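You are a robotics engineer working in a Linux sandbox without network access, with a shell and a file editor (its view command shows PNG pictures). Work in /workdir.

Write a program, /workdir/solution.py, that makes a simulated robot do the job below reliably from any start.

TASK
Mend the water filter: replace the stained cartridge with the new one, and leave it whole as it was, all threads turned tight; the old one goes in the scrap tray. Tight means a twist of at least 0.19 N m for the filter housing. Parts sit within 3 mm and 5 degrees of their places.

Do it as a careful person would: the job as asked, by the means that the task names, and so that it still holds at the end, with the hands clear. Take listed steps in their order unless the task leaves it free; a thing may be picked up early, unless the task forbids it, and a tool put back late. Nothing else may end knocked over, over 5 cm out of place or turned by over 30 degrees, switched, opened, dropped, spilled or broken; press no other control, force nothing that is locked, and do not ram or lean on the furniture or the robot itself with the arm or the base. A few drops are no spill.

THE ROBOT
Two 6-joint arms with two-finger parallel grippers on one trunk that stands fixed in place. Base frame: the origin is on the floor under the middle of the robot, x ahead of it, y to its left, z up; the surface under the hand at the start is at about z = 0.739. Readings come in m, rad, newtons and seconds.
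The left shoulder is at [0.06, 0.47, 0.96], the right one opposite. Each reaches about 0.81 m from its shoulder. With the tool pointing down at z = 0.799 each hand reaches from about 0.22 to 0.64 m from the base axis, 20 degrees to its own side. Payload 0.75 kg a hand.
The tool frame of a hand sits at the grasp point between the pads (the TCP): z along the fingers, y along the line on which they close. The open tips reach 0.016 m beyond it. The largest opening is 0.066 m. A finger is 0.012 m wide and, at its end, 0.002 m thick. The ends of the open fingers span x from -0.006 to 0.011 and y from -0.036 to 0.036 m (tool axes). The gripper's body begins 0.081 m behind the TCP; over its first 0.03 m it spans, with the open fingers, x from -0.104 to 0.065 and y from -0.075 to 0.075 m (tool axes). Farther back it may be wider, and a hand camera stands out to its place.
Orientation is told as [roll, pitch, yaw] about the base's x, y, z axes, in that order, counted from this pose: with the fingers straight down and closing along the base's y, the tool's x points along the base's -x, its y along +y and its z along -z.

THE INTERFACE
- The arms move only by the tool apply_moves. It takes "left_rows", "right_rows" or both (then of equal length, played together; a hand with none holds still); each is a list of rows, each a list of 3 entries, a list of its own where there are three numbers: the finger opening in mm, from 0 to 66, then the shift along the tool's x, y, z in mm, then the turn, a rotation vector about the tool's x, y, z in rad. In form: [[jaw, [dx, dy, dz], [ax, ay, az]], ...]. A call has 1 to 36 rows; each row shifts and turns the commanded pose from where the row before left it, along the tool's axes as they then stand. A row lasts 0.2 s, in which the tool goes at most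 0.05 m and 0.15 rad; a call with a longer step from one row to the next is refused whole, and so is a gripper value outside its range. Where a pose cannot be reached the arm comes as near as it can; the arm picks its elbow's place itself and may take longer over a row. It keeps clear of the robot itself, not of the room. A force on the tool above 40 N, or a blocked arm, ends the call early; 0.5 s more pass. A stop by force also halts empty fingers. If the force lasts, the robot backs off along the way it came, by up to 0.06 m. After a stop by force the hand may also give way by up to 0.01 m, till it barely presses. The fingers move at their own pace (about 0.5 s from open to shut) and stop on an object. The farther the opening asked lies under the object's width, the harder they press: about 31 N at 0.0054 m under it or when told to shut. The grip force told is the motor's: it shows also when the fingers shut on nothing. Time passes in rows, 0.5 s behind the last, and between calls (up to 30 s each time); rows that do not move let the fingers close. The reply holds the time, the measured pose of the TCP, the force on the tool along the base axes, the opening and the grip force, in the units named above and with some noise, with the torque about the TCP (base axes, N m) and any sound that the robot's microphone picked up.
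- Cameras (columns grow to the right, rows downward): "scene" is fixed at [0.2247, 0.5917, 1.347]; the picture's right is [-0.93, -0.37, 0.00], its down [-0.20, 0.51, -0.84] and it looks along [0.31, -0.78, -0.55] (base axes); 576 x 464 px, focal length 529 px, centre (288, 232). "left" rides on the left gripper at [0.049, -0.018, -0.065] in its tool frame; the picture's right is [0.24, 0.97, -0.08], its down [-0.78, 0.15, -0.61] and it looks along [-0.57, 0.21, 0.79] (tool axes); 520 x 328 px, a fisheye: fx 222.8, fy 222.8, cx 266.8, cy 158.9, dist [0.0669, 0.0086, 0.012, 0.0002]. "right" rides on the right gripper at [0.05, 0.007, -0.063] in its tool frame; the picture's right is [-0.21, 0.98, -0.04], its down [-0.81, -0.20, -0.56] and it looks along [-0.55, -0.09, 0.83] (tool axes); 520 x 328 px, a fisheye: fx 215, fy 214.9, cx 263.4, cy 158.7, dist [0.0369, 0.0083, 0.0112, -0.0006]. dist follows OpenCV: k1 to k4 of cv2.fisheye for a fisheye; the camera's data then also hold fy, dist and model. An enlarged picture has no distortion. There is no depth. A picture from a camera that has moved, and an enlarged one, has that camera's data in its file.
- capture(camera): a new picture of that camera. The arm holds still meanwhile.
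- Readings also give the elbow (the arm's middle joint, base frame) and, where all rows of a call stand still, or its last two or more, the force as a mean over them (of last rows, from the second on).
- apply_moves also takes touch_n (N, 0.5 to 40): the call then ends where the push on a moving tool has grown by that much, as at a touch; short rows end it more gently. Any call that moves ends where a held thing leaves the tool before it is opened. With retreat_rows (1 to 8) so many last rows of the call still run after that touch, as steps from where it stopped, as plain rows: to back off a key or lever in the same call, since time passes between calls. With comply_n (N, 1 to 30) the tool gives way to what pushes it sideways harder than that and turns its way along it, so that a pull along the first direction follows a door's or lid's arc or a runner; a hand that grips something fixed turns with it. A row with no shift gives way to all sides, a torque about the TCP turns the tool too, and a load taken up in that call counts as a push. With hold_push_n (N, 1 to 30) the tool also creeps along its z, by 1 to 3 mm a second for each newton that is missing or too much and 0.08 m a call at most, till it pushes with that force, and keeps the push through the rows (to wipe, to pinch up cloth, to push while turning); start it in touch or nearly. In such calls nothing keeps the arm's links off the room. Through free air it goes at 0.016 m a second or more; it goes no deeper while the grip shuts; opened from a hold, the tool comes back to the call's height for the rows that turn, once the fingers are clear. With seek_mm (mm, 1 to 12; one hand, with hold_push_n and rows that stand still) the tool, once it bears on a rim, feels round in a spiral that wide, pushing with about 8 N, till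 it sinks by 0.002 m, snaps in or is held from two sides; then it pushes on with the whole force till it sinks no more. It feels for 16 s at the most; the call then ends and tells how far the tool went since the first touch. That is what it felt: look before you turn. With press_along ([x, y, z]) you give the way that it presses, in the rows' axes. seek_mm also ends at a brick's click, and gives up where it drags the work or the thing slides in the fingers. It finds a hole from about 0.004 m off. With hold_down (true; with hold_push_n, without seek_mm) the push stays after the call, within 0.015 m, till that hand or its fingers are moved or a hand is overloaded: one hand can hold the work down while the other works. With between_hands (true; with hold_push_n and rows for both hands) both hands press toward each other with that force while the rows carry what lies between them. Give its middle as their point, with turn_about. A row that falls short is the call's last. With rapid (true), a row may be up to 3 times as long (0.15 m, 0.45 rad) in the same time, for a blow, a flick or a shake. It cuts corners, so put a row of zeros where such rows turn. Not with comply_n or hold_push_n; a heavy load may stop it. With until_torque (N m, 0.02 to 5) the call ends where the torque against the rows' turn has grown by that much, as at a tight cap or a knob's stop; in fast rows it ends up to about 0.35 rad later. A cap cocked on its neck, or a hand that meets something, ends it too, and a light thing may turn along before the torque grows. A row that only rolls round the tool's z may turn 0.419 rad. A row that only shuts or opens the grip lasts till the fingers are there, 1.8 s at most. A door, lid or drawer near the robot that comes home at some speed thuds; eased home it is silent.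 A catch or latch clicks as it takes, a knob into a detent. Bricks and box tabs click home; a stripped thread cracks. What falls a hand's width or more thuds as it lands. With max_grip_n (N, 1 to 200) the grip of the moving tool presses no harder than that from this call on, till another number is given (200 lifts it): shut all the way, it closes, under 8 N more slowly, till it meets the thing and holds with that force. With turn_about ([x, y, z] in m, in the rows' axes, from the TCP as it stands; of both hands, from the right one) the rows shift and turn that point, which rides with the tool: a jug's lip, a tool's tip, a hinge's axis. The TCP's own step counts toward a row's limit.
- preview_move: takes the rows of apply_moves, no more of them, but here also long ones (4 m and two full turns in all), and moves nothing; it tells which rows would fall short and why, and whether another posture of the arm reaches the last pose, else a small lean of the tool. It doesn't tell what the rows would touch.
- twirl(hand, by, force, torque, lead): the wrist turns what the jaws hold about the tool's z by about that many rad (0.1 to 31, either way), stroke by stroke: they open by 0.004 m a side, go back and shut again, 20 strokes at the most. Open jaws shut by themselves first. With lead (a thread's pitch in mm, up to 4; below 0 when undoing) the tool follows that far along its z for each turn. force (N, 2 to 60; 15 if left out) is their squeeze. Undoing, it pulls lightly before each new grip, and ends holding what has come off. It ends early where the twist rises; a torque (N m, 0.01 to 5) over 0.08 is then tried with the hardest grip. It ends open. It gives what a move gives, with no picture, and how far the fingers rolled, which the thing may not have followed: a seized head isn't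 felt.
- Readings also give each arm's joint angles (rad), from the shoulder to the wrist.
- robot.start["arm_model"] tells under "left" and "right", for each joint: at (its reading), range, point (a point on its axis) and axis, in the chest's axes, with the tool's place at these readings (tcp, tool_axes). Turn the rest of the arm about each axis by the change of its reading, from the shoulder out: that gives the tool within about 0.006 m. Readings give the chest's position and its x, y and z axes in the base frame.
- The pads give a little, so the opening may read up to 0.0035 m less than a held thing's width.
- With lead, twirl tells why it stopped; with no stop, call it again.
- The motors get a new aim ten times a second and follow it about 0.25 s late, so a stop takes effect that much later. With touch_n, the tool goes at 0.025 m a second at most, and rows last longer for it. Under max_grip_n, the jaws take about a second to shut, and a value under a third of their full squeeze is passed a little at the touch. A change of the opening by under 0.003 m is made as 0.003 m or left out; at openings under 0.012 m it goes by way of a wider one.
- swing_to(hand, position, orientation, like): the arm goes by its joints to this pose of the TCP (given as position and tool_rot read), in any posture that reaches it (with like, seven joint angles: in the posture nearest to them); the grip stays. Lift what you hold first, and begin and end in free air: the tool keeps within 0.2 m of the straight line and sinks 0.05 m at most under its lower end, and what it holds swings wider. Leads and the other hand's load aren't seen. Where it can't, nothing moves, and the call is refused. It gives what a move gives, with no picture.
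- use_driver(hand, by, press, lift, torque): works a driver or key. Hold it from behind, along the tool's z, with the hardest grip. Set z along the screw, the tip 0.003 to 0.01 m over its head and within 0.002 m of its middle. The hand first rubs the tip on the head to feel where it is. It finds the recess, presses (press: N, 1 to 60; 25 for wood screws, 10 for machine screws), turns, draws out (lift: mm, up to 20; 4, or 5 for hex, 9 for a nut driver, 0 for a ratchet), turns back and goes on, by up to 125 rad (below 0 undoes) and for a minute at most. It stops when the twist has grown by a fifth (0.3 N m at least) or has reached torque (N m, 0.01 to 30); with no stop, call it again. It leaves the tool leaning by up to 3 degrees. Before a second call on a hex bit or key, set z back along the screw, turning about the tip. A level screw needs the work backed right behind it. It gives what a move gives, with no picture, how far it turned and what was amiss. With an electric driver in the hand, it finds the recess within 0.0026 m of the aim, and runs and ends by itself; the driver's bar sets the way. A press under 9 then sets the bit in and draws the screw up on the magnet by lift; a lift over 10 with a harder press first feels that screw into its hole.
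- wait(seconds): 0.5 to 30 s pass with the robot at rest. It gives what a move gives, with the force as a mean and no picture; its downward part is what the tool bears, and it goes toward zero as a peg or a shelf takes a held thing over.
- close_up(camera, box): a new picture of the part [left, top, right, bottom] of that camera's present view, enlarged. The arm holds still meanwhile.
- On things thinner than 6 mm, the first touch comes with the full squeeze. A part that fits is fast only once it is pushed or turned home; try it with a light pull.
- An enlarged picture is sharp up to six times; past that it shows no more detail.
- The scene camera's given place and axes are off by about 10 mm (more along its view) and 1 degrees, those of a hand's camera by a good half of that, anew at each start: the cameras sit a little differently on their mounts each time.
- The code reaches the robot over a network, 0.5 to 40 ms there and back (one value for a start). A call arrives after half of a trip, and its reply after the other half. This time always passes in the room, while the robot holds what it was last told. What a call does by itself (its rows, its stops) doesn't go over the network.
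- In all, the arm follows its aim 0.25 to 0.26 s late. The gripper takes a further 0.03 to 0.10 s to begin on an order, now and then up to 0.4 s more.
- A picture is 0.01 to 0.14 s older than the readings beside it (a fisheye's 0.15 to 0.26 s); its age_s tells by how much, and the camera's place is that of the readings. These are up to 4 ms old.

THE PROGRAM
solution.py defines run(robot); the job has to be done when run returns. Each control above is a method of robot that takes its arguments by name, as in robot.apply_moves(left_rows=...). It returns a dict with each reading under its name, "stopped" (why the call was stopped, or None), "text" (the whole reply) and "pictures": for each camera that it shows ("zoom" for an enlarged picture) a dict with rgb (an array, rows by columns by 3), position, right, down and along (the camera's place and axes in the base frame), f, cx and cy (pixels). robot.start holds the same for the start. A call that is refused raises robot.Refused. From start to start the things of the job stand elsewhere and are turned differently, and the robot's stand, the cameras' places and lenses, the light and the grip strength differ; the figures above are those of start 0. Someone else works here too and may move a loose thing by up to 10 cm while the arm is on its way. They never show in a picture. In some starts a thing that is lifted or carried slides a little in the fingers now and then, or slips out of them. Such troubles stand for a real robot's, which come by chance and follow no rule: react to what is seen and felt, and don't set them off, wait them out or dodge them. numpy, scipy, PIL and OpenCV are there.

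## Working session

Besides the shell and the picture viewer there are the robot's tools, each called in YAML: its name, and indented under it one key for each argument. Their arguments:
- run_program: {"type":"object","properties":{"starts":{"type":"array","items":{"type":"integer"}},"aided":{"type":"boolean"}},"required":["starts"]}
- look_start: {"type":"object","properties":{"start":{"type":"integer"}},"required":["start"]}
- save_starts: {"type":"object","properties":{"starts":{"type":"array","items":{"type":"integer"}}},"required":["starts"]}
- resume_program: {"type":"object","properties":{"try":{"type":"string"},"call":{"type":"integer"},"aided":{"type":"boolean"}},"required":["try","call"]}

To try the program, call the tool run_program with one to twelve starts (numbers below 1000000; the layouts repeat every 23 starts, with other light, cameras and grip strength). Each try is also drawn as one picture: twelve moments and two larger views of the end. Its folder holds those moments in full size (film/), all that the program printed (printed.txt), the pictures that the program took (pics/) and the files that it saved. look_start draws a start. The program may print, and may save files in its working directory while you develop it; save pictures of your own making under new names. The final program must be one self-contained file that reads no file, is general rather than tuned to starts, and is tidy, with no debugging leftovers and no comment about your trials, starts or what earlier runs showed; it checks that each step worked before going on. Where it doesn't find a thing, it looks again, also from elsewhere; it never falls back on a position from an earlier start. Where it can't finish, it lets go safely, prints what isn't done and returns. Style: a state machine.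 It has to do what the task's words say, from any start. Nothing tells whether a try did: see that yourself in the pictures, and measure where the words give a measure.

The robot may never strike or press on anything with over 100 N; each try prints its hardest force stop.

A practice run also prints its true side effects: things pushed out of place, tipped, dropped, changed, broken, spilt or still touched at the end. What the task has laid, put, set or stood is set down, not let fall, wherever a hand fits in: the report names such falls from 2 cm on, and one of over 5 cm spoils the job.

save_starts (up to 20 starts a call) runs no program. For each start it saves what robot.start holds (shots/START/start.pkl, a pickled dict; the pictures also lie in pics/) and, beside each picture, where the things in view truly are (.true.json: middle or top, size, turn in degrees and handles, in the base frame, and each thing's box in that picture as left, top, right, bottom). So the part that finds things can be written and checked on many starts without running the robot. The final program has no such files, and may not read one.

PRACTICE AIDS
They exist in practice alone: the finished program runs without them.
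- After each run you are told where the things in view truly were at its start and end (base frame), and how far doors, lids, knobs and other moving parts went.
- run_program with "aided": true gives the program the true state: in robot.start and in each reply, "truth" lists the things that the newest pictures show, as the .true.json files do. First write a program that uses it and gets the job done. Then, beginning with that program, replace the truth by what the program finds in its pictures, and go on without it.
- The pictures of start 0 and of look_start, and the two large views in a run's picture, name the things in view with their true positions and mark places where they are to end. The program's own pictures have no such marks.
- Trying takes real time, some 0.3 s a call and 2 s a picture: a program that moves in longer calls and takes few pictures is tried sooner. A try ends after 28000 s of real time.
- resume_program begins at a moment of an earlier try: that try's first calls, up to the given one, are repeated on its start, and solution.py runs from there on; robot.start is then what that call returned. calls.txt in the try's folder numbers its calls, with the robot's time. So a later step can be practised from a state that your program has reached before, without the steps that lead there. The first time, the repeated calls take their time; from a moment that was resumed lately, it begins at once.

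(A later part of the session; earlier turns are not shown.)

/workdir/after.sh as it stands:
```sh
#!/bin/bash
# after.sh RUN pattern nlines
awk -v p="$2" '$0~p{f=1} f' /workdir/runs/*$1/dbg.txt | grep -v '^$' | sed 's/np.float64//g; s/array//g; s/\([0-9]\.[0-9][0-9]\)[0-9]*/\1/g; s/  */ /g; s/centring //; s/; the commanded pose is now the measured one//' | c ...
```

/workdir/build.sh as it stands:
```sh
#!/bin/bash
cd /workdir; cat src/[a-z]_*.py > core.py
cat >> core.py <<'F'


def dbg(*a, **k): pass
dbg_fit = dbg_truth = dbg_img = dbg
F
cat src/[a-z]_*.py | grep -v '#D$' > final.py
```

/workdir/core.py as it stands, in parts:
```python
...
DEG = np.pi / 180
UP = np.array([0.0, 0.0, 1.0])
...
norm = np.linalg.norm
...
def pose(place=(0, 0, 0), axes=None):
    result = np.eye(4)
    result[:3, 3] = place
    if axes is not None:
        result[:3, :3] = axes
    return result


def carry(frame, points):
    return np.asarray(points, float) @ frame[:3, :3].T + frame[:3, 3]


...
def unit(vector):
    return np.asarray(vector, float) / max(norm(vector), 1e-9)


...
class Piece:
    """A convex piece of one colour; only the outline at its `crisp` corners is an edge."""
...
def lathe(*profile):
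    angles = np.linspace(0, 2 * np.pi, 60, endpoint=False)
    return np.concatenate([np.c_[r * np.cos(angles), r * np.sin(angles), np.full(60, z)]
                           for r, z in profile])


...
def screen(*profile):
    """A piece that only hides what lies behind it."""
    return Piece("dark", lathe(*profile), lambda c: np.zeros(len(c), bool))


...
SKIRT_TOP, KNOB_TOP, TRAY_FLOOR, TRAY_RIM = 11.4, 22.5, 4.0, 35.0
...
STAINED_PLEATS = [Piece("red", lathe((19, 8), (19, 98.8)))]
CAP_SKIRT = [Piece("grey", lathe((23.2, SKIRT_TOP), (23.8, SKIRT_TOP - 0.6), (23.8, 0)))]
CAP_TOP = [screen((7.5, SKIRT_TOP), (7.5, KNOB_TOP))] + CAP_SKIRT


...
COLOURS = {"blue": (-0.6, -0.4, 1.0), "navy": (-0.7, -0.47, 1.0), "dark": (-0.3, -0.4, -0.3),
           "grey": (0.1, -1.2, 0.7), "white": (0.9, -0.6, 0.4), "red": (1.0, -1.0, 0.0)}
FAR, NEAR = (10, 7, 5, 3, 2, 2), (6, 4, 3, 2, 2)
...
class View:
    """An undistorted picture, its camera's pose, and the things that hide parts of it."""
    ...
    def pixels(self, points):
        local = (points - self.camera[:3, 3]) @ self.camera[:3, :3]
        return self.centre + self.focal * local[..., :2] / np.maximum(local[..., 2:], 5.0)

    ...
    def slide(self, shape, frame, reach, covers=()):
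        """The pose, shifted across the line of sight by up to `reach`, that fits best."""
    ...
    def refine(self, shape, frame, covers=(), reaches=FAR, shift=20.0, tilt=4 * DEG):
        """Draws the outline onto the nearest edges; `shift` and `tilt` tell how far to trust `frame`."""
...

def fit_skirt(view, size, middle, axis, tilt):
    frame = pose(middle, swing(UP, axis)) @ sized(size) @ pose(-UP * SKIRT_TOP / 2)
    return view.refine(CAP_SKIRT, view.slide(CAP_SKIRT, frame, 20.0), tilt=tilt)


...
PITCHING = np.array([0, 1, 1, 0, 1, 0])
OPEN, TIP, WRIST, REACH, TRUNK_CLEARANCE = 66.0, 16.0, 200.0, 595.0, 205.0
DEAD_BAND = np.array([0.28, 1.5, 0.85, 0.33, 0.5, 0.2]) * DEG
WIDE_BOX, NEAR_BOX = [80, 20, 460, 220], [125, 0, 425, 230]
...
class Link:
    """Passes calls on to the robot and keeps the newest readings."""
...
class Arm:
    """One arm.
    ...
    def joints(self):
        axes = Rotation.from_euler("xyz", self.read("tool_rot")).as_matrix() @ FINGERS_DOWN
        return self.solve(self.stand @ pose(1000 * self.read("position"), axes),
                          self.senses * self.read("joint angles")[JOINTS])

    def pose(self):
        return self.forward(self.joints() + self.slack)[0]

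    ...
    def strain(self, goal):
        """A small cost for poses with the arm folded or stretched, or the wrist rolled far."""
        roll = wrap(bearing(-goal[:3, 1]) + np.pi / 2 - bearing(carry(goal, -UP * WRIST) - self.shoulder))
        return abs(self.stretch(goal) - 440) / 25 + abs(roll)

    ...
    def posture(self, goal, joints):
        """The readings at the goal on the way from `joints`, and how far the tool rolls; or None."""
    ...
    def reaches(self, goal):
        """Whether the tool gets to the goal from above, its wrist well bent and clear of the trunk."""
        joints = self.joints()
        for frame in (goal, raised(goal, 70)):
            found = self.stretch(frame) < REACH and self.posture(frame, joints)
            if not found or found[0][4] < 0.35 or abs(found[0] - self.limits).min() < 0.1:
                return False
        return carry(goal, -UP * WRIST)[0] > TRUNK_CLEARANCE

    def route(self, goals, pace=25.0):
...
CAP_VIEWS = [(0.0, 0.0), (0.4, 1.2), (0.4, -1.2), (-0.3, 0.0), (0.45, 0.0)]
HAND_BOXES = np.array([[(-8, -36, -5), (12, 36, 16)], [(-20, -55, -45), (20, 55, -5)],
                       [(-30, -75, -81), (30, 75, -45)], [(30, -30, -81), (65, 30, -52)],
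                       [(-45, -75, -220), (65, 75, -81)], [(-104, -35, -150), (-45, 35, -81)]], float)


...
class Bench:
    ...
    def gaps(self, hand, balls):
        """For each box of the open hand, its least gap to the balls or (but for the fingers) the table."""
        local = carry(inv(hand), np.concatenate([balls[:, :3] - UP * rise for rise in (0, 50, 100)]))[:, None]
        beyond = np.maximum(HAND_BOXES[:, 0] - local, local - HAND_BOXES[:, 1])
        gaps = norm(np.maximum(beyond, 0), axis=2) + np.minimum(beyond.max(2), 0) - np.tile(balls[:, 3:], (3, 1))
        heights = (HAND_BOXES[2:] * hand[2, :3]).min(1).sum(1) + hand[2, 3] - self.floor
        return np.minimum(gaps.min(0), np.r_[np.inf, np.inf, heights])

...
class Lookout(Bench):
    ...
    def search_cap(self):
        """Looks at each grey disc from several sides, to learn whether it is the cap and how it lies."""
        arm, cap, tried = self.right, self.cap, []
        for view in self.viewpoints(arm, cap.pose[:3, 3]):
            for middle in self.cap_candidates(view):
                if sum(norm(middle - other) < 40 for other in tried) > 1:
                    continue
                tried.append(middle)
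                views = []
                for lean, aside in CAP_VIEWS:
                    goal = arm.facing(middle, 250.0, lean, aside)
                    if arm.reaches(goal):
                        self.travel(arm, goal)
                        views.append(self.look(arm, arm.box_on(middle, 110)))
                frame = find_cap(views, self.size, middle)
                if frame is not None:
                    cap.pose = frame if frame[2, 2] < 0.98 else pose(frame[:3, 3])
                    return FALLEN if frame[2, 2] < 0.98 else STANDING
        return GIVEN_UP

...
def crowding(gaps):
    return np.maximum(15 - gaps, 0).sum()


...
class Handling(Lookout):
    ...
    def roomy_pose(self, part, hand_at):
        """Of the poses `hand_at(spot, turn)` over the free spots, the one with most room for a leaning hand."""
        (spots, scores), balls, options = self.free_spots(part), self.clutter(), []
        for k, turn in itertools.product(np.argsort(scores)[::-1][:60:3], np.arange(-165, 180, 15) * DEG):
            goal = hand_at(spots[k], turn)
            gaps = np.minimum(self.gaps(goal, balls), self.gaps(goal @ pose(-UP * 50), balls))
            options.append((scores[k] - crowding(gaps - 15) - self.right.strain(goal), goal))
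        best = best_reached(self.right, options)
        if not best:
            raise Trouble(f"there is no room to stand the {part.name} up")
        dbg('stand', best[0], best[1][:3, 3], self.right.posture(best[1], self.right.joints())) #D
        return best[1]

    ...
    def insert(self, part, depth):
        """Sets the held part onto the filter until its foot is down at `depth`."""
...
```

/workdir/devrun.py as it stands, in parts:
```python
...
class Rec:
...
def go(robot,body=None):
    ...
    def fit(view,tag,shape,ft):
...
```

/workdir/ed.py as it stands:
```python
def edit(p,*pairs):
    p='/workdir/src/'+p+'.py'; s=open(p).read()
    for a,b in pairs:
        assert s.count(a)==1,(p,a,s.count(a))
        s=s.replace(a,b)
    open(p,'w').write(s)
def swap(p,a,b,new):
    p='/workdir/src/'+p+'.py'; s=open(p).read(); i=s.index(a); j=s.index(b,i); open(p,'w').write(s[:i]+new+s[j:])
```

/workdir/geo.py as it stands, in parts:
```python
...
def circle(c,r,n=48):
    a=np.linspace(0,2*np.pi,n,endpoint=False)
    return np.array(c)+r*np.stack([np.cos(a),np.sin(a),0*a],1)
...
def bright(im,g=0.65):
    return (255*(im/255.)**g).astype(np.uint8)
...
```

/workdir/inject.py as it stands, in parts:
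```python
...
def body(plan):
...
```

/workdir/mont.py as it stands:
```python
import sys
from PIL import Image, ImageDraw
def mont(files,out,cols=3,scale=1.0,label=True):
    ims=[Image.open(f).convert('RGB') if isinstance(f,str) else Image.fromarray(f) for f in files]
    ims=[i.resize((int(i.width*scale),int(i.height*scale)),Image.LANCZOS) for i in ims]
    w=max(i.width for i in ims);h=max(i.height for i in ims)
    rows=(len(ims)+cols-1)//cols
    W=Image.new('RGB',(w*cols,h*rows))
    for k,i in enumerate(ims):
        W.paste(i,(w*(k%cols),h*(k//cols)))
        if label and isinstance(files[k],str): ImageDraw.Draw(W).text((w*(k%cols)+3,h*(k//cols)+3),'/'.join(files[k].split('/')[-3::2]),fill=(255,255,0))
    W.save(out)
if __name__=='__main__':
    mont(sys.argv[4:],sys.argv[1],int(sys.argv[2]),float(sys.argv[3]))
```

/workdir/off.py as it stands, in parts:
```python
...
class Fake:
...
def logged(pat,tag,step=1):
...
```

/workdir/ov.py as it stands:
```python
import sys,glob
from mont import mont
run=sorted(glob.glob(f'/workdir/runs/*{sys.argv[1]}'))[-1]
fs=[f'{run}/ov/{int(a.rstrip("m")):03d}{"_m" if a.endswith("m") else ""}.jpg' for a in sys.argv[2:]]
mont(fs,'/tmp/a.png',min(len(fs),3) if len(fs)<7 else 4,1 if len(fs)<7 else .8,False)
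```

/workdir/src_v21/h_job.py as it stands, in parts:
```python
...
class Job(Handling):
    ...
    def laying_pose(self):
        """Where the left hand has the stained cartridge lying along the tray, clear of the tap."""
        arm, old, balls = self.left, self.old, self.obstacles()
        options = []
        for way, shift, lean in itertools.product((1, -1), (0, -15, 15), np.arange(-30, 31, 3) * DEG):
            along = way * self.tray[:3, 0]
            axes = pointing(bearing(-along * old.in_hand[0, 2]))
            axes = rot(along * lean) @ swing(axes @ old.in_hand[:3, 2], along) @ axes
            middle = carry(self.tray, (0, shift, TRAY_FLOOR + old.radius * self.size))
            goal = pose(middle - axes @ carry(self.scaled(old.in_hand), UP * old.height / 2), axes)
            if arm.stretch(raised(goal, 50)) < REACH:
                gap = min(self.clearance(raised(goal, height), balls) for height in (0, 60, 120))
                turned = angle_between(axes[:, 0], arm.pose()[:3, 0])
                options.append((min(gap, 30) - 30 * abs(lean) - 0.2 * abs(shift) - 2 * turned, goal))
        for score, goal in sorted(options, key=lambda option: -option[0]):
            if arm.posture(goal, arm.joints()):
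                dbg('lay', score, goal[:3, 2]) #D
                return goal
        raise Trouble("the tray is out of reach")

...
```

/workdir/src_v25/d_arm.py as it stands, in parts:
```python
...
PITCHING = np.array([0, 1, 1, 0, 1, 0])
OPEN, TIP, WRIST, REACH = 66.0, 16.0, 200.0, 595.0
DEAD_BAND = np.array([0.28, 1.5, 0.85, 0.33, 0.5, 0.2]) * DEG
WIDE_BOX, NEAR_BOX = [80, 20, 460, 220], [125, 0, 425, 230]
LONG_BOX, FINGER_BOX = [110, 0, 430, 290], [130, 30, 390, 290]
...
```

```bash
cd /workdir && for n in 115 117 118 119 120; do echo "## $n"; ./after.sh 027_start$n INJECTED 400 140 | grep "true cap\|found\|grips\|tipped\|Trouble\|!!\|fallen cap" | grep -v "pic.*tipped" | head -42; done
```

```text
## 115
Trouble INJECTED drop of cap after 145 mm
 true cap [0.41, -0.39, 0.75] -168.0 145 [0.72, 0.78]
found cap fallen over (([ 413.41, -394.79, 745.05]), ([ 0.14, 0.57, -0.81]))
grips [('right', ((-95.7), True, Grip(share=0.6, yaw=(2.26), tilt=(0.66), lean=0, aside=0, depth=8)))]
 pic 60 fallen cap[ 409.85 -402.54 746. ][ 0.14 0.57 -0.81] [0.67] [58] 
 pic 61 fallen cap[ 408.86 -405.65 749.4 ][ 0.14 0.57 -0.81] [0.33] [89] 
Trouble the cap is not seen where it was
found cap fallen over (([ 413.3 , -395.9 , 746.58]), ([ 0.13, 0.58, -0.8 ]))
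grips [('right', ((-96.1), True, Grip(share=0.6, yaw=(2.26), tilt=(0.66), lean=0, aside=0, depth=8)))]
 pic 74 fallen cap[ 409.91 -402.18 745.96][ 0.13 0.58 -0.8 ] [0.6] [58] 
 pic 75 fallen cap[ 409.04 -405.98 748.53][ 0.13 0.58 -0.8 ] [0.28] [87] 
Trouble the cap is not seen where it was
found cap fallen over (([ 413.49, -395.33, 746.38]), ([ 0.14, 0.58, -0.8 ]))
grips [('right', ((-96.4), True, Grip(share=0.6, yaw=(2.26), tilt=(0.66), lean=0, aside=0, depth=8)))]
 pic 82 fallen cap[ 409.95 -402.4 746.07][ 0.14 0.58 -0.8 ] [0.63] [57] 
 pic 83 fallen cap[ 409.05 -405.99 748.78][ 0.14 0.58 -0.8 ] [0.35] [88] 
Trouble the cap is not seen where it was
found cap fallen over (([ 413.34, -395.89, 747.05]), ([ 0.13, 0.58, -0.81]))
grips [('right', ((-95.7), True, Grip(share=0.6, yaw=(2.26), tilt=(0.66), lean=0, aside=0, depth=8)))]
 pic 90 fallen cap[ 409.63 -403.92 759.11][ 0.13 0.58 -0.81] [0.76] [62] 
 pic 91 fallen cap[ 409.48 -403.76 758.87][ 0.13 0.57 -0.81] [0.76] [86] 
 true cap [0.41, -0.39, 0.8] -167.0 145 [0.77, 0.82]
0.0/1.5 0.4/1.5 0.6/1.3 0.7/1.7 1.2/1.2 1.6/2.0 3.9/10.5 !! call 348 541.8 ['stopped in row 4 (right hand): the held thing left the tool']
Trouble the right arm was stopped: stopped in row 4 (right hand): the held thing left the tool
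 true cap [0.39, -0.32, 0.76] -9.0 92 [0.73, 0.78]
 true cap [0.39, -0.34, 0.75] 14.0 180 [0.73, 0.76]
found cap fallen over (([ 393.64, -351.15, 757.05]), ([-0.01, 0.01, -1. ]))
grips [('right', ((-14.5), True, Grip(share=0.6, yaw=(1.74), tilt=(0.66), lean=0, aside=0, depth=8)))]
 pic 98 fallen cap[ 392.08 -349.4 761.17][-0.01 0.01 -1. ] [0.43] [61] 
Trouble the cap is not seen where it was
found cap fallen over (([ 393.76, -350.67, 756.95]), ([ 0. , -0.01, -1. ]))
grips [('right', ((-12.8), True, Grip(share=0.6, yaw=(1.74), tilt=(0.66), lean=0, aside=0, depth=8)))]
 pic 105 fallen cap[ 391.64 -350.5 761.19][ 0. -0.01 -1. ] [0.59] [61] 
 pic 106 fallen cap[ 391.88 -350.68 759.63][-0. -0.01 -1. ] [0.84] [89] 
 true cap [0.39, -0.35, 0.79] 14.0 179 [0.78, 0.81]
-0.2/1.4 -0.1/1.2 0.8/1.4 0.7/1.6 0.9/1.3 1.8/4.8 3.7/9.8 !! call 416 667.5 ['stopped in row 18 (right hand): the held thing left the tool']
Trouble the right arm was stopped: stopped in row 18 (right hand): the held thing left the tool
 true cap [0.37, -0.29, 0.76] -155.0 70 [0.73, 0.79]
 true cap [0.37, -0.29, 0.76] -155.0 70 [0.73, 0.79]
1.0/1.5 1.1/0.7 0.8/1.3 0.4/2.1 0.8/1.2 0.8/1.3 0.6/1.1 0.7/2.0 1.2/1.5 0.8/1.5 1.7/4.9 2.6/6.9 tipped 37.35 [-3.28 6.74 -0.82] [ -5.5 -11.9
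 true cap [0.37, -0.29, 0.75] -153.0 0 [0.73, 0.76]
found cap standing on the table (([ 373.8 , -293.62, 749.23]), ([0., 0., 1.]))
## 117
Trouble INJECTED drop of cap after 188 mm
 true cap [0.59, -0.14, 0.75] -64.0 145 [0.72, 0.77]
found cap not found or out of reach (([ 432.37, -235.53, 922.9 ]), ([-0.03, -0.02, 1. ]))
## 118
Trouble INJECTED drop of cap after 185 mm
 true cap [0.49, -0.22, 0.74] -55.0 180 [0.73, 0.75]
found cap fallen over (([ 491.25, -220.91, 748.84]), ([-0.01, 0.01, -1. ]))
grips [('right', ((-86.8), True, Grip(share=0.6, yaw=(4.88), tilt=(-0.66), lean=0, aside=0, depth=8)))]
 pic 50 fallen cap[ 488.73 -222.77 749.89][-0.01 0.01 -1. ] [0.49] [81] 
 pic 51 fallen cap[ 488.81 -224.13 749.14][-0.01 0.01 -1. ] [0.55] [85] 
 true cap [0.49, -0.22, 0.78] -55.0 179 [0.77, 0.79]
0.1/1.0 0.5/0.9 0.3/1.6 0.2/0.8 1.1/3.9 3.2/14.4 tipped 38.81 [ 26.09 -6.8 -12.95] [-3. -1.4 2.6] 45.5
 true cap [0.30, -0.38, 0.74] 125.0 0 [0.73, 0.75]
found cap standing on the table (([ 303.74, -381.96, 744.02]), ([0., 0., 1.]))
## 119
Trouble INJECTED drop of cap after 110 mm
 true cap [0.33, -0.27, 0.75] 91.0 180 [0.73, 0.76]
found cap fallen over (([ 327.65, -263.88, 753.73]), ([ 0.01, -0.02, -1. ]))
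grips [('right', ((-13.0), True, Grip(share=0.6, yaw=(1.91), tilt=(0.66), lean=0, aside=0, depth=8)))]
 pic 51 fallen cap[ 325.23 -264.1 758.96][ 0.01 -0.03 -1.11] [0.76] [62] 
 pic 52 fallen cap[ 325.22 -264.38 757.79][ 0.01 -0.03 -1.11] [0.92] [91] 
 true cap [0.32, -0.27, 0.79] 91.0 180 [0.78, 0.81]
-0.2/0.8 0.5/1.2 0.8/2.2 0.8/1.6 0.8/4.3 3.1/13.1 tipped 36.58 [-16.61 27.9 -15.98] [-1.7 -2.7 2.9] 51.3
 true cap [0.32, -0.26, 0.75] 136.0 0 [0.73, 0.76]
found cap standing on the table (([ 319.99, -255.39, 744.6 ]), ([0., 0., 1.]))
## 120
Trouble INJECTED drop of cap after 195 mm
 true cap [0.44, -0.18, 0.76] 81.0 66 [0.72, 0.79]
found cap fallen over (([ 451.46, -177.19, 753.75]), ([-0.35, 0.83, 0.44]))
grips [('right', None)]
 true cap [0.44, -0.18, 0.76] 81.0 65 [0.72, 0.79]
grips [('right', ((-25.5), True, Grip(share=0.6, yaw=(5.06), tilt=(0.0), lean=0, aside=0, depth=8)))]
 pic 59 fallen cap[ 455.39 -184.17 752.5 ][-0.38 0.9 0.48] [0.85] [68] 
 pic 60 fallen cap[ 455.25 -185.42 752.8 ][-0.38 0.91 0.47] [0.85] [96] 
 true cap [0.44, -0.18, 0.80] 82.0 65 [0.77, 0.83]
 !! call 243 336.7 ["right hand out of reach, approached as far as the arm can: row 19 (row 19: the arm would meet the robot's body; short b
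 !! call 244 337.4 ["right hand out of reach, approached as far as the arm can: row 1 (row 1: the arm would meet the robot's body; short by 
 !! call 245 338.1 ["right hand out of reach, approached as far as the arm can: row 1 (row 1: the arm would meet the robot's body; short by 
53.9/1.6 tipped 115.60 [0. 0. 0.] [ 1. 1.9 -2.1] 51.7
 true cap [0.31, -0.20, 0.74] -29.0 0 [0.73, 0.75]
found cap standing on the table (([ 323.54, -200.19, 742.39]), ([0., 0., 1.]))
```

```bash
cd /workdir && grep "^stand\|robot's body" runs/027_start120/dbg.txt | cut -c1-250; ./after.sh 027_start117 INJECTED 30 140; python ov.py 027_start115 60 61 91 98 106 55
```

```text
stand -60.154967992788464 [ 328.35 -207.91  751.04] (array([ 1.1 ,  0.55,  2.18, -1.3 ,  0.72, -0.64]), np.float64(-4.09692391745564))
  !! call 243 336.7 ["right hand out of reach, approached as far as the arm can: row 19 (row 19: the arm would meet the robot's body; short by 0.02 m and 0.0 rad)"]
  !! call 244 337.4 ["right hand out of reach, approached as far as the arm can: row 1 (row 1: the arm would meet the robot's body; short by 0.007 m and 0.0 rad)"]
  !! call 245 338.1 ["right hand out of reach, approached as far as the arm can: row 1 (row 1: the arm would meet the robot's body; short by 0.026 m and 0.0 rad)"]
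Trouble INJECTED drop of cap after 188 mm
 true cap [0.59, -0.14, 0.75] -64.0 145 [0.72, 0.77]
== recover 225.0
dropped cap foot [ -22.06 -117.3 177.74]
== search 230.7
 pic 41 cap candidate [0.9] [48] 
 pic 41 cap candidate [0.75] [48] 
 pic 41 cap candidate [0.6] [48] 
 pic 44 cap [ 557.61 -274.37 736.46][0.17 0.69 0.69] [0.15] [68] 
 pic 44 cap [ 573.67 -274.83 722.43][0.17 0.69 0.69] [0.55] [76] 
 pic 44 cap [ 571.4 -270.68 727.72][0.17 0.69 0.69] [0.18] [67] 
 pic 45 cap [ 610.15 -139.84 741.27][-0.25 0.15 0.95] [0.53] [81] 
 pic 47 cap candidate [0.83] [48] 
 pic 47 cap candidate [0.77] [48] 
 pic 47 cap candidate [0.85] [48] 
 pic 48 cap [ 586.9 -150.47 772.18][-0.08 -0.63 0.76] [0.69] [78] 
 pic 49 cap [ 594.37 -150.75 764.94][-0.66 0.2 0.72] [0.8] [79] 
 pic 51 cap candidate [0.65] [48] 
 pic 51 cap candidate [0.75] [48] 
 pic 55 cap candidate [0.9] [48] 
 pic 55 cap candidate [0.65] [48] 
 pic 55 cap candidate [0.6] [48] 
 pic 56 cap [ 604.84 -143.99 754.87][-0.87 -0.2 0.43] [0.68] [87] 
 pic 58 cap candidate [0.86] [35] 
 pic 58 cap candidate [0.73] [48] 
 pic 59 cap candidate [0.98] [48] 
 pic 59 cap candidate [0.65] [48] 
 pic 60 cap candidate [0.62] [34] 
 pic 61 cap candidate [0.83] [48] 
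 pic 61 cap candidate [0.69] [48] Traceback (most recent call last):
  File "/workdir/ov.py", line 5, in <module>
    mont(fs,'/tmp/a.png',min(len(fs),3) if len(fs)<7 else 4,1 if len(fs)<7 else .8,False)
    ~~~~^^^^^^^^^^^^^^^^^^^^^^^^^^^^^^^^^^^^^^^^^^^^^^^^^^^^^^^^^^^^^^^^^^^^^^^^^^^^^^^^^
  File "/workdir/mont.py", line 4, in mont
    ims=[Image.open(f).convert('RGB') if isinstance(f,str) else Image.fromarray(f) for f in files]
         ~~~~~~~~~~^^^
    fp = builtins.open(filename, "rb")
FileNotFoundError: [Errno 2] No such file or directory: '/workdir/runs/027_start115/ov/055.jpg'
```

View /tmp/a.png

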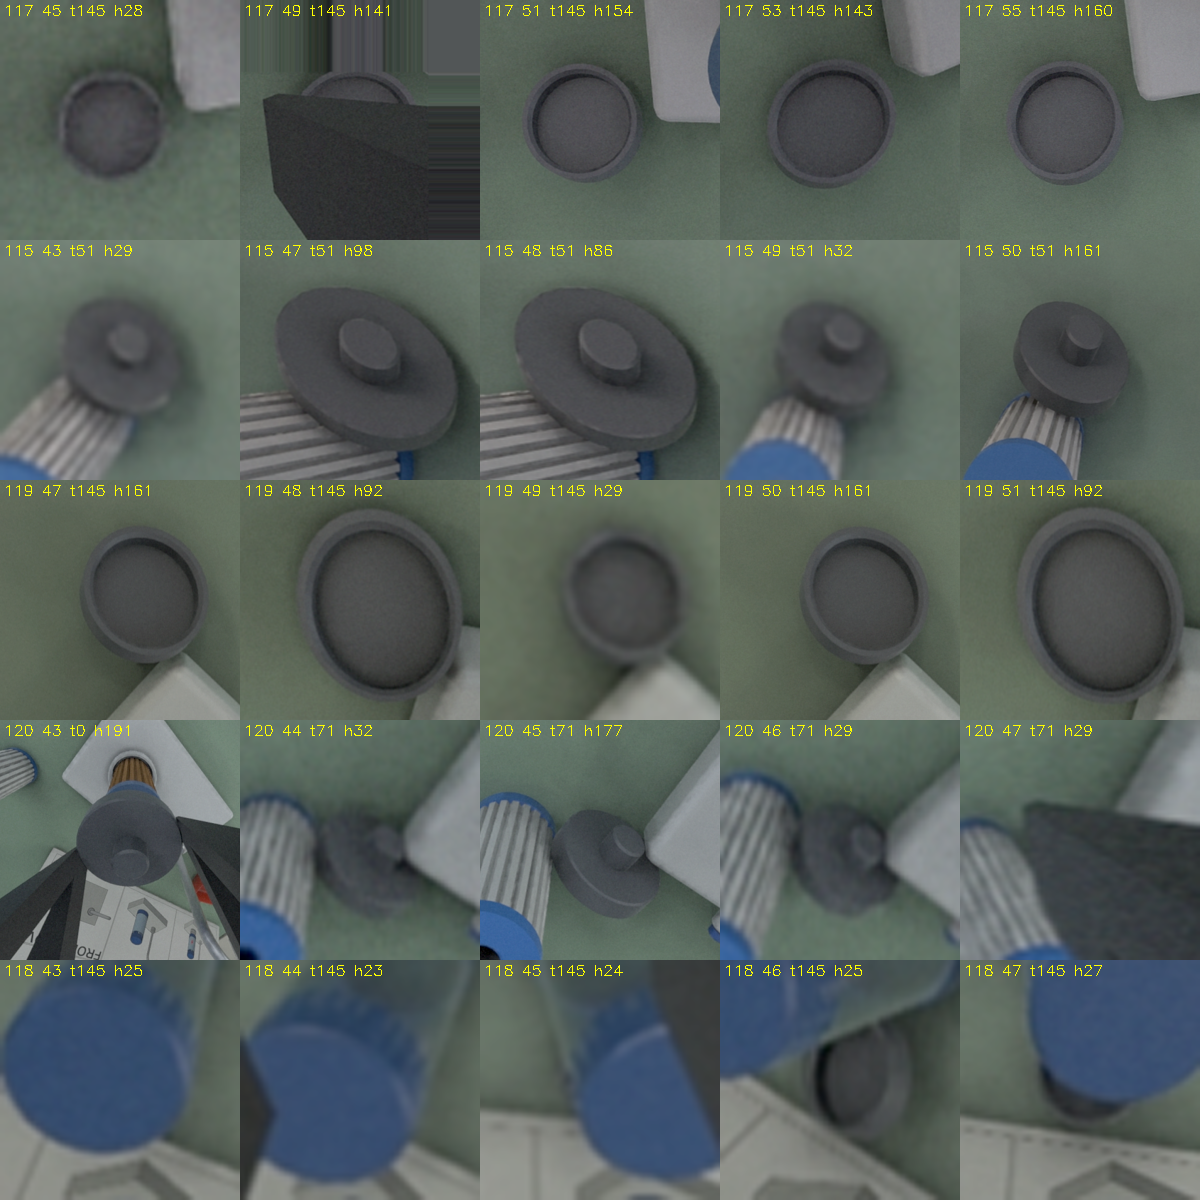

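```bash
cd /workdir && python ov.py 027_start115 60 61 98
```

```text
(no output)
```

View /tmp/a.png

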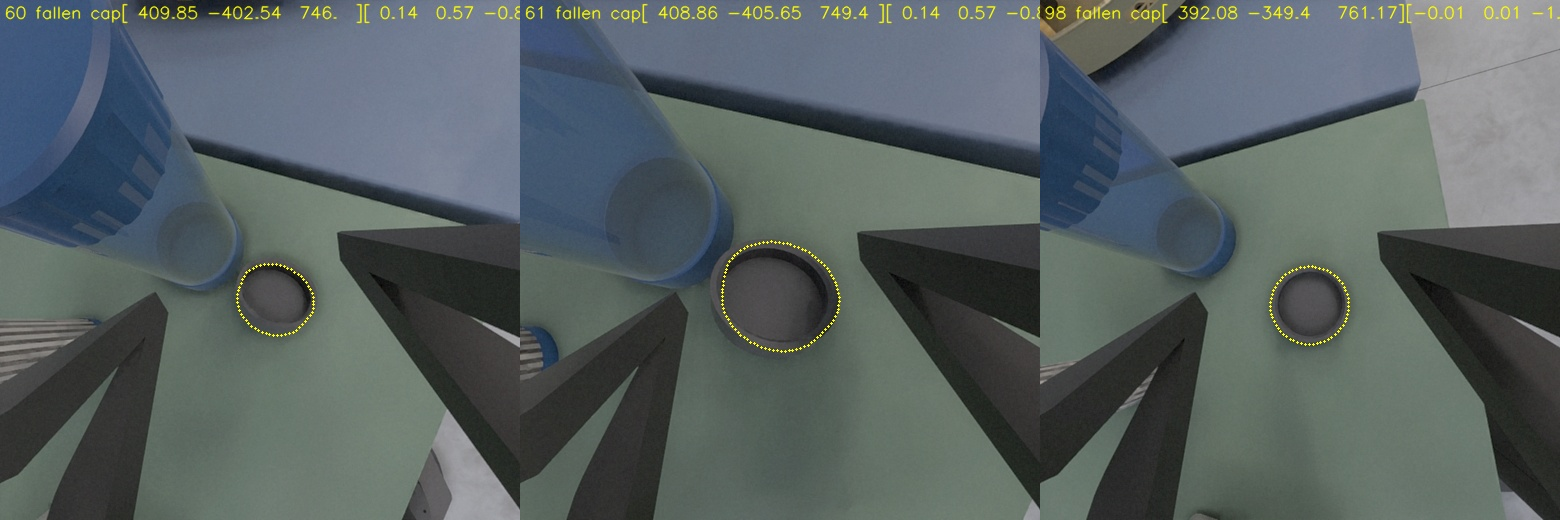

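```bash
cd /workdir && cat > t1.py <<'E'
from off import *
import core
mixes=[(0.1,-1.2,0.7),(0.3,-1.2,0.8),(0.5,-1.4,0.8),(0.7,-1.6,0.9),(0.9,-1.6,0.6),(0.6,-1.5,1.0)]
R=[]
for run,n,t,shape,frame,v in logged('027_*','^fallen cap'):
    out=[]
    size=norm(frame[:3,0])
    for m in mixes:
        core.COLOURS['grey']=m; v._layers={}
        f=fit_skirt(v,size,carry(frame,UP*5.7),unit(frame[:3,2]),0.3*DEG); out.append(f.shares[0])
    R.append(out); print(run[-3:],n,np.array(out),f.pose[:3,3])
print(np.mean(R,0))
E
python t1.py
```

```text
115 60 [0.67 0.83 0.89 0.97 0.97 0.97] [ 409.57 -403.92  759.3 ]
115 61 [0.35 0.72 0.8  0.83 0.88 0.78] [ 409.41 -403.77  758.91]
115 74 [0.59 0.79 0.86 0.97 0.97 0.95] [ 409.61 -403.83  759.46]
115 75 [0.34 0.75 0.82 0.87 0.87 0.77] [ 409.66 -403.7   759.01]
115 82 [0.63 0.82 0.9  0.95 0.94 0.94] [ 409.63 -403.92  759.48]
115 83 [0.55 0.79 0.82 0.85 0.85 0.78] [ 409.6  -403.74  758.9 ]
115 90 [0.76 0.81 0.87 0.98 0.97 0.97] [ 409.68 -403.97  759.62]
115 91 [0.77 0.84 0.88 0.92 0.92 0.88] [ 409.54 -403.72  758.8 ]
115 98 [0.44 0.98 0.98 1.   1.   1.  ] [ 391.73 -350.35  760.16]
115 105 [0.62 1.   1.   1.   1.   1.  ] [ 391.69 -350.73  760.17]
115 106 [0.83 1.   1.   1.   1.   1.  ] [ 391.89 -350.72  759.4 ]
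118 50 [0.48 0.51 0.55 0.49 0.5  0.54] [ 488.56 -223.18  749.5 ]
118 51 [0.54 0.59 0.59 0.64 0.62 0.54] [ 488.87 -224.04  749.36]
119 51 [0.77 1.   1.   1.   1.   1.  ] [ 325.23 -264.04  757.99]
119 52 [0.92 1.   1.   1.   1.   1.  ] [ 325.23 -264.4   757.69]
120 59 [0.85 0.87 0.9  0.87 0.88 0.85] [ 455.3  -184.62  752.04]
120 60 [0.85 0.83 0.86 0.86 0.85 0.84] [ 455.18 -185.48  752.75]
[0.65 0.83 0.87 0.89 0.89 0.87]
```

```bash
cd /workdir && cat > t1.py <<'E'
from off import *
F=Fake('027_start118'); v=View(F.start['pictures']['scene'])
im=bright(v.rgb).copy()
for x,z,c in ((160,890,(255,0,0)),(140,850,(0,255,0)),(180,820,(0,128,255))):
    p=v.pixels(np.array([[x,y,z] for y in np.linspace(-550,300,30)]))
    for a in p: cv2.circle(im,tuple(a.astype(int)),1,c,-1)
for z in (800,830,860,890,920,960):
    a=v.pixels(np.array([40,-470,z])); cv2.circle(im,tuple(a.astype(int)),2,(255,255,0),-1)
cv2.imwrite('/tmp/a.png',cv2.resize(im,None,fx=1.5,fy=1.5)[...,::-1])
F=Fake('027_start120'); L=Link(F); a=Arm(L,'right'); L.readings.update(F.log[245][2]); h=a.pose(); print(a.pivots[:2],h)
import itertools
for b in HAND_BOXES: 
    c=carry(h,list(itertools.product(*b.T))); print(c[np.argsort(c[:,0])[:3]].round().tolist())
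print(carry(h,-UP*200))
E
python t1.py
```

```text
[[  60.  -469.9  912. ]
 [  60.  -469.9  960. ]] [[   0.73   -0.26    0.64  338.1 ]
 [  -0.19   -0.97   -0.18 -211.5 ]
 [   0.66    0.01   -0.75  822.1 ]
 [   0.      0.      0.      1.  ]]
[[320.0, -244.0, 821.0], [333.0, -248.0, 805.0], [334.0, -248.0, 834.0]]
[[281.0, -253.0, 843.0], [306.0, -260.0, 813.0], [309.0, -147.0, 842.0]]
[[245.0, -264.0, 864.0], [268.0, -270.0, 837.0], [284.0, -119.0, 862.0]]
[[300.0, -232.0, 903.0], [316.0, -174.0, 902.0], [319.0, -237.0, 881.0]]
[[146.0, -236.0, 958.0], [185.0, -91.0, 957.0], [226.0, -257.0, 1031.0]]
[[158.0, -199.0, 866.0], [176.0, -131.0, 865.0], [201.0, -210.0, 905.0]]
[ 210.72 -175.6   972.05]
```

View /tmp/a.png

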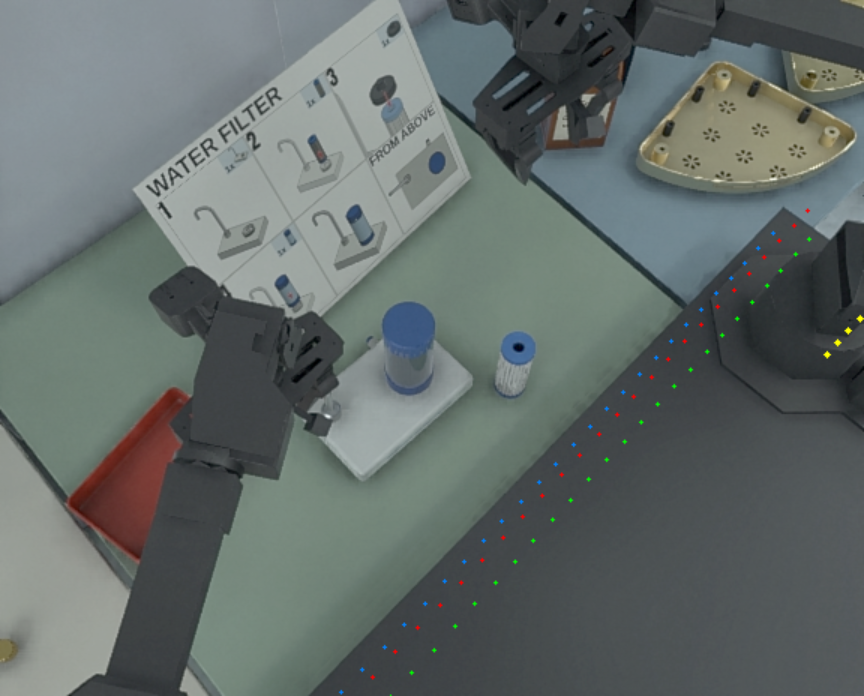

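```bash
cd /workdir && cat > t2.py <<'E'
from ed import *
HB='''HAND_BOXES = np.array([[(-8, -36, -5), (12, 36, 16)], [(-20, -55, -45), (20, 55, -5)],
                       [(-30, -75, -81), (30, 75, -45)], [(30, -30, -81), (65, 30, -52)],
                       [(-45, -75, -220), (65, 75, -81)], [(-104, -35, -150), (-45, 35, -81)]], float)
'''
edit('f_cell',(HB,''),('if arm.reaches(goal):\n                        self.travel','if arm.posture(goal, arm.joints()):\n                        self.travel'))
edit('d_arm',('OPEN, TIP, WRIST, REACH, TRUNK_CLEARANCE = 66.0, 16.0, 200.0, 595.0, 205.0\n','OPEN, TIP, WRIST, REACH = 66.0, 16.0, 200.0, 595.0\nTRUNK_FRONT, TRUNK_TOP = 200.0, 870.0\n'+HB),
('''        """Whether the tool gets to the goal from above, its wrist well bent and clear of the trunk."""''','''        """Whether the hand gets to the goal from above, with its wrist well bent, and clear of the trunk."""'''),
('''        return carry(goal, -UP * WRIST)[0] > TRUNK_CLEARANCE
''','''        hand = carry(goal, [point for box in HAND_BOXES for point in itertools.product(*np.linspace(*box, 5).T)])
        return not ((hand[:, 0] < TRUNK_FRONT) & (hand[:, 2] < TRUNK_TOP)).any()
'''))
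edit('b_shapes',('''CAP_SKIRT = [Piece("grey", lathe((23.2, SKIRT_TOP), (23.8, SKIRT_TOP - 0.6), (23.8, 0)))]
CAP_TOP = [screen((7.5, SKIRT_TOP), (7.5, KNOB_TOP))] + CAP_SKIRT
''','''SKIRT = lathe((23.2, SKIRT_TOP), (23.8, SKIRT_TOP - 0.6), (23.8, 0))
CAP_TOP = [screen((7.5, SKIRT_TOP), (7.5, KNOB_TOP)), Piece("grey", SKIRT)]
CAP_SKIRT = CAP_TOP[1:] #D
'''))
edit('c_vision',('''    return view.refine(CAP_SKIRT, view.slide(CAP_SKIRT, frame, 20.0), tilt=tilt)
''','''    shapes = [[Piece(colour, SKIRT)] for colour in ("drab", "grey")]
    return max((view.refine(shape, view.slide(shape, frame, 20.0), tilt=tilt) for shape in shapes),
               key=lambda fit: fit.shares[0])
'''),('''def fit_skirt(view, size, middle, axis, tilt):
''','''def fit_skirt(view, size, middle, axis, tilt):
    """Fits the cap's outline by its hue or by its darkness, whichever shows it better."""
'''),('''"grey": (0.1, -1.2, 0.7), "white"''','''"grey": (0.1, -1.2, 0.7), "drab": (0.8, -1.6, 0.75), "white"'''))
edit('g_hands',('''            options.append((scores[k] - crowding(gaps - 15) - self.right.strain(goal), goal))
''','''            if gaps.min() > -10:
                options.append((scores[k] - crowding(gaps - 15) - self.right.strain(goal), goal))
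'''),('np.argsort(scores)[::-1][:60:3]','np.argsort(scores)[::-1][:120:3]'))
E
python t2.py; ./build.sh; cat > injsol.py <<'E'
import sys; sys.path.insert(0,'/workdir')
import devrun, inject
PLAN=dict(drops=[('cap',1,90,200,-45)],until='hand_over')
def run(robot): devrun.go(robot,inject.body(PLAN))
E
cp injsol.py solution.py; sed -i 's/setattr(J,plan\[.until.\],J.report)/setattr(J,plan["until"],lambda: print("REACHED"))/' inject.py; sed -i 's/^        J.run()/        J.report=lambda: print("END",J.tight,[p.place for p in J.parts])\n        J.run()/' inject.py; tail -6 inject.py
```

```text
        core.Arm.play=patched
        if plan.get('until'):
            setattr(J,plan["until"],lambda: print("REACHED"))
        J.report=lambda: print("END",J.tight,[p.place for p in J.parts])
        J.run()
    return run
```

run_program:
  starts: [115,117,121,122,124,125]
  aided: true

```text
start 115: the program ran to its end; ended at 271 s after 195 calls; force stops 0; side effects: none; picture: runs/028_start115/film.png
truly, at the start (base frame, m): new cartridge middle [0.537, -0.31, 0.793], turned -6.0 degrees; filter housing middle [0.458, -0.142, 0.838], turned -104.0 degrees; stained cartridge middle [0.458, -0.142, 0.826], turned -104.0 degrees; scrap top [0.566, 0.132, 0.743], turned -92.0 degrees; water filter middle [0.481, -0.087, 0.835], turned -104.0 degrees; scrap tray middle [0.566, 0.132, 0.757], turned -92.0 degrees
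truly, at the end (base frame, m): new cartridge middle [0.537, -0.31, 0.793], turned -6.0 degrees; centring cap middle [0.481, -0.349, 0.75], turned -137.0 degrees; filter housing middle [0.469, -0.409, 0.804], turned 88.0 degrees; stained cartridge middle [0.458, -0.142, 0.826], turned -104.0 degrees; scrap top [0.566, 0.132, 0.743], turned -92.0 degrees; water filter middle [0.481, -0.087, 0.835], turned -104.0 degrees; top nut middle [0.442, 0.422, 0.749], turned -125.0 degrees; caddy shelf middle [0.515, -0.704, 0.759], turned -146.0 degrees; scrap tray middle [0.566, 0.132, 0.757], turned -92.0 degrees; thrust collar middle [0.505, 0.472, 0.745], turned -133.0 degrees; ring burr middle [0.433, 0.535, 0.75], turned -41.0 degrees; crank grip middle [0.603, 0.41, 0.757], turned -73.0 degrees
park: INJECTED drop of cap after 145 mm
REACHED

start 117: the program ran to its end; ended at 344 s after 228 calls; force stops 0; side effects: none; picture: runs/028_start117/film.png
truly, at the start (base frame, m): new cartridge middle [0.56, -0.259, 0.79], turned -85.0 degrees; filter housing middle [0.45, -0.116, 0.835], turned -67.0 degrees; stained cartridge middle [0.45, -0.116, 0.823], turned -67.0 degrees; scrap top [0.432, 0.159, 0.741], turned -95.0 degrees; scrap tray middle [0.432, 0.159, 0.755], turned -95.0 degrees; water filter middle [0.434, -0.058, 0.832], turned -67.0 degrees; top nut middle [0.378, 0.392, 0.746], turned -107.0 degrees
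truly, at the end (base frame, m): new cartridge middle [0.56, -0.259, 0.79], turned -85.0 degrees; centring cap middle [0.312, -0.236, 0.748], turned -122.0 degrees; filter housing middle [0.457, -0.349, 0.802], turned 131.0 degrees; stained cartridge middle [0.45, -0.116, 0.823], turned -66.0 degrees; scrap top [0.432, 0.159, 0.741], turned -95.0 degrees; top nut middle [0.378, 0.392, 0.746], turned -107.0 degrees; scrap tray middle [0.432, 0.159, 0.755], turned -95.0 degrees; water filter middle [0.434, -0.058, 0.832], turned -67.0 degrees; crank grip middle [0.428, 0.457, 0.756], turned -120.0 degrees; caddy shelf middle [0.41, -0.625, 0.756], turned -121.0 degrees; thrust collar middle [0.354, 0.514, 0.742], turned -145.0 degrees; sample bag middle [0.561, -0.531, 0.816]
park: INJECTED drop of cap after 188 mm
REACHED

start 121: the program ran to its end; ended at 280 s after 199 calls; force stops 0; side effects: none; picture: runs/028_start121/film.png
truly, at the start (base frame, m): new cartridge middle [0.42, -0.335, 0.789], turned -47.0 degrees; filter housing middle [0.458, -0.097, 0.834], turned -90.0 degrees; stained cartridge middle [0.458, -0.097, 0.822], turned -90.0 degrees; scrap top [0.62, 0.22, 0.74], turned -95.0 degrees; water filter middle [0.466, -0.038, 0.831], turned -90.0 degrees; scrap tray middle [0.62, 0.22, 0.753], turned -95.0 degrees; leaflet middle [0.7, -0.127, 0.863], turned -76.0 degrees
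truly, at the end (base frame, m): new cartridge middle [0.42, -0.335, 0.789], turned -47.0 degrees; centring cap middle [0.327, -0.171, 0.747], turned -23.0 degrees; filter housing middle [0.527, -0.252, 0.801], turned 111.0 degrees; stained cartridge middle [0.458, -0.097, 0.822], turned -90.0 degrees; scrap top [0.62, 0.22, 0.74], turned -95.0 degrees; water filter middle [0.466, -0.038, 0.831], turned -90.0 degrees; crank grip middle [0.526, 0.47, 0.755], turned -114.0 degrees
park: INJECTED drop of cap after 91 mm
REACHED

start 122: the program ran to its end; ended at 376 s after 273 calls; force stops 0; side effects: none; picture: runs/028_start122/film.png
truly, at the start (base frame, m): new cartridge middle [0.457, -0.208, 0.792], turned 117.0 degrees; filter housing middle [0.414, -0.119, 0.836], turned -86.0 degrees; stained cartridge middle [0.414, -0.119, 0.824], turned -86.0 degrees; scrap top [0.497, 0.196, 0.744], turned -82.0 degrees; water filter middle [0.417, -0.06, 0.833], turned -86.0 degrees; scrap tray middle [0.497, 0.196, 0.758], turned -82.0 degrees; leaflet middle [0.717, 0.037, 0.882], turned -83.0 degrees; top nut middle [0.438, 0.416, 0.749], turned -59.0 degrees
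truly, at the end (base frame, m): new cartridge middle [0.308, -0.365, 0.792], turned 54.0 degrees; centring cap middle [0.268, -0.23, 0.751], turned 68.0 degrees; filter housing middle [0.557, -0.317, 0.803], turned 109.0 degrees; stained cartridge middle [0.413, -0.119, 0.824], turned -85.0 degrees; scrap top [0.497, 0.196, 0.744], turned -82.0 degrees; scrap tray middle [0.497, 0.196, 0.758], turned -82.0 degrees; top nut middle [0.438, 0.416, 0.749], turned -59.0 degrees; water filter middle [0.417, -0.06, 0.833], turned -86.0 degrees; caddy shelf middle [0.406, -0.602, 0.757], turned -115.0 degrees; thrust collar middle [0.413, 0.509, 0.745], turned -60.0 degrees; crank grip middle [0.489, 0.497, 0.758], turned -96.0 degrees
park: INJECTED drop of cap after 105 mm
REACHED

start 124: the program ran to its end; ended at 371 s after 251 calls; force stops 0; side effects: none; picture: runs/028_start124/film.png
truly, at the start (base frame, m): new cartridge middle [0.44, -0.335, 0.794], turned 145.0 degrees; filter housing middle [0.447, -0.127, 0.839], turned -110.0 degrees; stained cartridge middle [0.447, -0.127, 0.827], turned -110.0 degrees; scrap top [0.628, 0.116, 0.744], turned -100.0 degrees; water filter middle [0.475, -0.074, 0.836], turned -110.0 degrees; scrap tray middle [0.628, 0.116, 0.757], turned -100.0 degrees
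truly, at the end (base frame, m): new cartridge middle [0.44, -0.335, 0.794], turned 145.0 degrees; centring cap middle [0.637, -0.121, 0.753], turned 12.0 degrees; filter housing middle [0.357, -0.26, 0.806], turned 110.0 degrees; stained cartridge middle [0.447, -0.127, 0.827], turned -110.0 degrees; scrap top [0.628, 0.116, 0.744], turned -100.0 degrees; water filter middle [0.475, -0.074, 0.836], turned -110.0 degrees; leaflet middle [0.771, -0.22, 0.877], turned -80.0 degrees; scrap tray middle [0.628, 0.116, 0.757], turned -100.0 degrees; top nut middle [0.543, 0.373, 0.749], turned -124.0 degrees; thrust collar middle [0.48, 0.457, 0.745], turned -79.0 degrees
park: INJECTED drop of cap after 182 mm
take_fallen: the centring cap is not seen where it was
take_fallen: the centring cap is not seen where it was
REACHED

start 125: the program ran to its end; ended at 273 s after 198 calls; force stops 0; side effects: none; picture: runs/028_start125/film.png
truly, at the start (base frame, m): new cartridge middle [0.284, -0.213, 0.808], turned 32.0 degrees; centring cap middle [0.431, -0.064, 0.907], turned -99.0 degrees; filter housing middle [0.431, -0.064, 0.858], turned -99.0 degrees; stained cartridge middle [0.431, -0.064, 0.845], turned -99.0 degrees; scrap top [0.56, 0.241, 0.753], turned -102.0 degrees; water filter middle [0.45, -0.001, 0.854], turned -99.0 degrees
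truly, at the end (base frame, m): new cartridge middle [0.284, -0.213, 0.808], turned 32.0 degrees; centring cap middle [0.556, -0.085, 0.762], turned -95.0 degrees; filter housing middle [0.372, -0.3, 0.821], turned 108.0 degrees; stained cartridge middle [0.431, -0.065, 0.845], turned -99.0 degrees; scrap top [0.56, 0.241, 0.753], turned -102.0 degrees; water filter middle [0.45, -0.002, 0.854], turned -99.0 degrees; leaflet middle [0.722, -0.092, 0.875], turned -90.0 degrees; scrap tray middle [0.56, 0.241, 0.766], turned -102.0 degrees; thrust collar middle [0.402, 0.515, 0.755], turned -44.0 degrees; top nut middle [0.46, 0.528, 0.759], turned -44.0 degrees; sample bag middle [0.62, -0.539, 0.836]
park: INJECTED drop of cap after 163 mm
REACHED
```

```bash
cd /workdir && for n in 115 117 121 122 124 125; do echo "## $n"; ./after.sh 028_start$n INJECTED 400 120 | grep "true cap\|found\|grips\|Trouble t\|!!\|hollow" | grep -v "pic.*tipped" | head -22; done
```

```text
## 115
 true cap [0.48, -0.34, 0.75] -137.0 0 [0.73, 0.76]
 hollow 0.03
found cap standing on the table (([ 477.49, -350.28, 741.22]), ([0., 0., 1.]))
## 117
 true cap [0.36, -0.18, 0.92] -66.0 1 [0.90, 0.93]
 hollow 0.57
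found cap fallen over (([ 349.64, -152.57, 761.18]), ([-0.02, -0. , -1. ]))
grips [('right', ((-14.5), True, Grip(share=0.6, yaw=(0.0), tilt=(-0.66), lean=0, aside=0, depth=8)))]
 true cap [0.34, -0.15, 0.79] 33.0 179 [0.78, 0.80]
 true cap [0.31, -0.23, 0.74] -122.0 0 [0.73, 0.75]
 hollow 0.04
found cap standing on the table (([ 317.7 , -237.71, 748.76]), ([0., 0., 1.]))
## 121
 true cap [0.32, -0.17, 0.74] -23.0 0 [0.73, 0.75]
 hollow 0.03
found cap standing on the table (([ 333.79, -172.08, 735.22]), ([0., 0., 1.]))
## 122
 true cap [0.40, -0.19, 0.76] 174.0 57 [0.73, 0.79]
 hollow 0.04
found cap fallen over (([ 409.79, -189.43, 761.19]), ([ 0.07, -0.84, 0.54]))
grips [('right', None)]
grips [('right', ((-34.1), True, Grip(share=0.6, yaw=(1.74), tilt=(-0.66), lean=0, aside=0, depth=8)))]
 true cap [0.40, -0.19, 0.81] 175.0 57 [0.78, 0.84]
 true cap [0.26, -0.23, 0.75] 68.0 0 [0.74, 0.76]
 hollow 0.03
found cap standing on the table (([ 269.66, -229.01, 743.69]), ([0., 0., 1.]))
## 124
 true cap [0.63, -0.12, 0.75] 12.0 167 [0.73, 0.76]
 hollow -0.07
found cap fallen over (([ 654.79, -126.76, 716.16]), ([ 0.07, -0.29, 0.96]))
grips [('right', ((-131.3), True, Grip(share=0.6, yaw=(0.52), tilt=(-0.66), lean=0, aside=0, depth=13)))]
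Trouble the cap is not seen where it was
 hollow -0.05
found cap fallen over (([ 653.94, -127.22, 718.48]), ([ 0.15, -0.24, 0.96]))
grips [('right', ((-124.2), True, Grip(share=0.6, yaw=(3.83), tilt=(0.66), lean=0, aside=0, depth=13)))]
Trouble the cap is not seen where it was
 hollow -0.09
found cap standing on the table (([ 654.27, -127.38, 715.91]), ([0., 0., 1.]))
## 125
 true cap [0.55, -0.08, 0.76] -95.0 0 [0.74, 0.77]
 hollow 0.04
found cap standing on the table (([557.92, -90.65, 762.11]), ([0., 0., 1.]))
```

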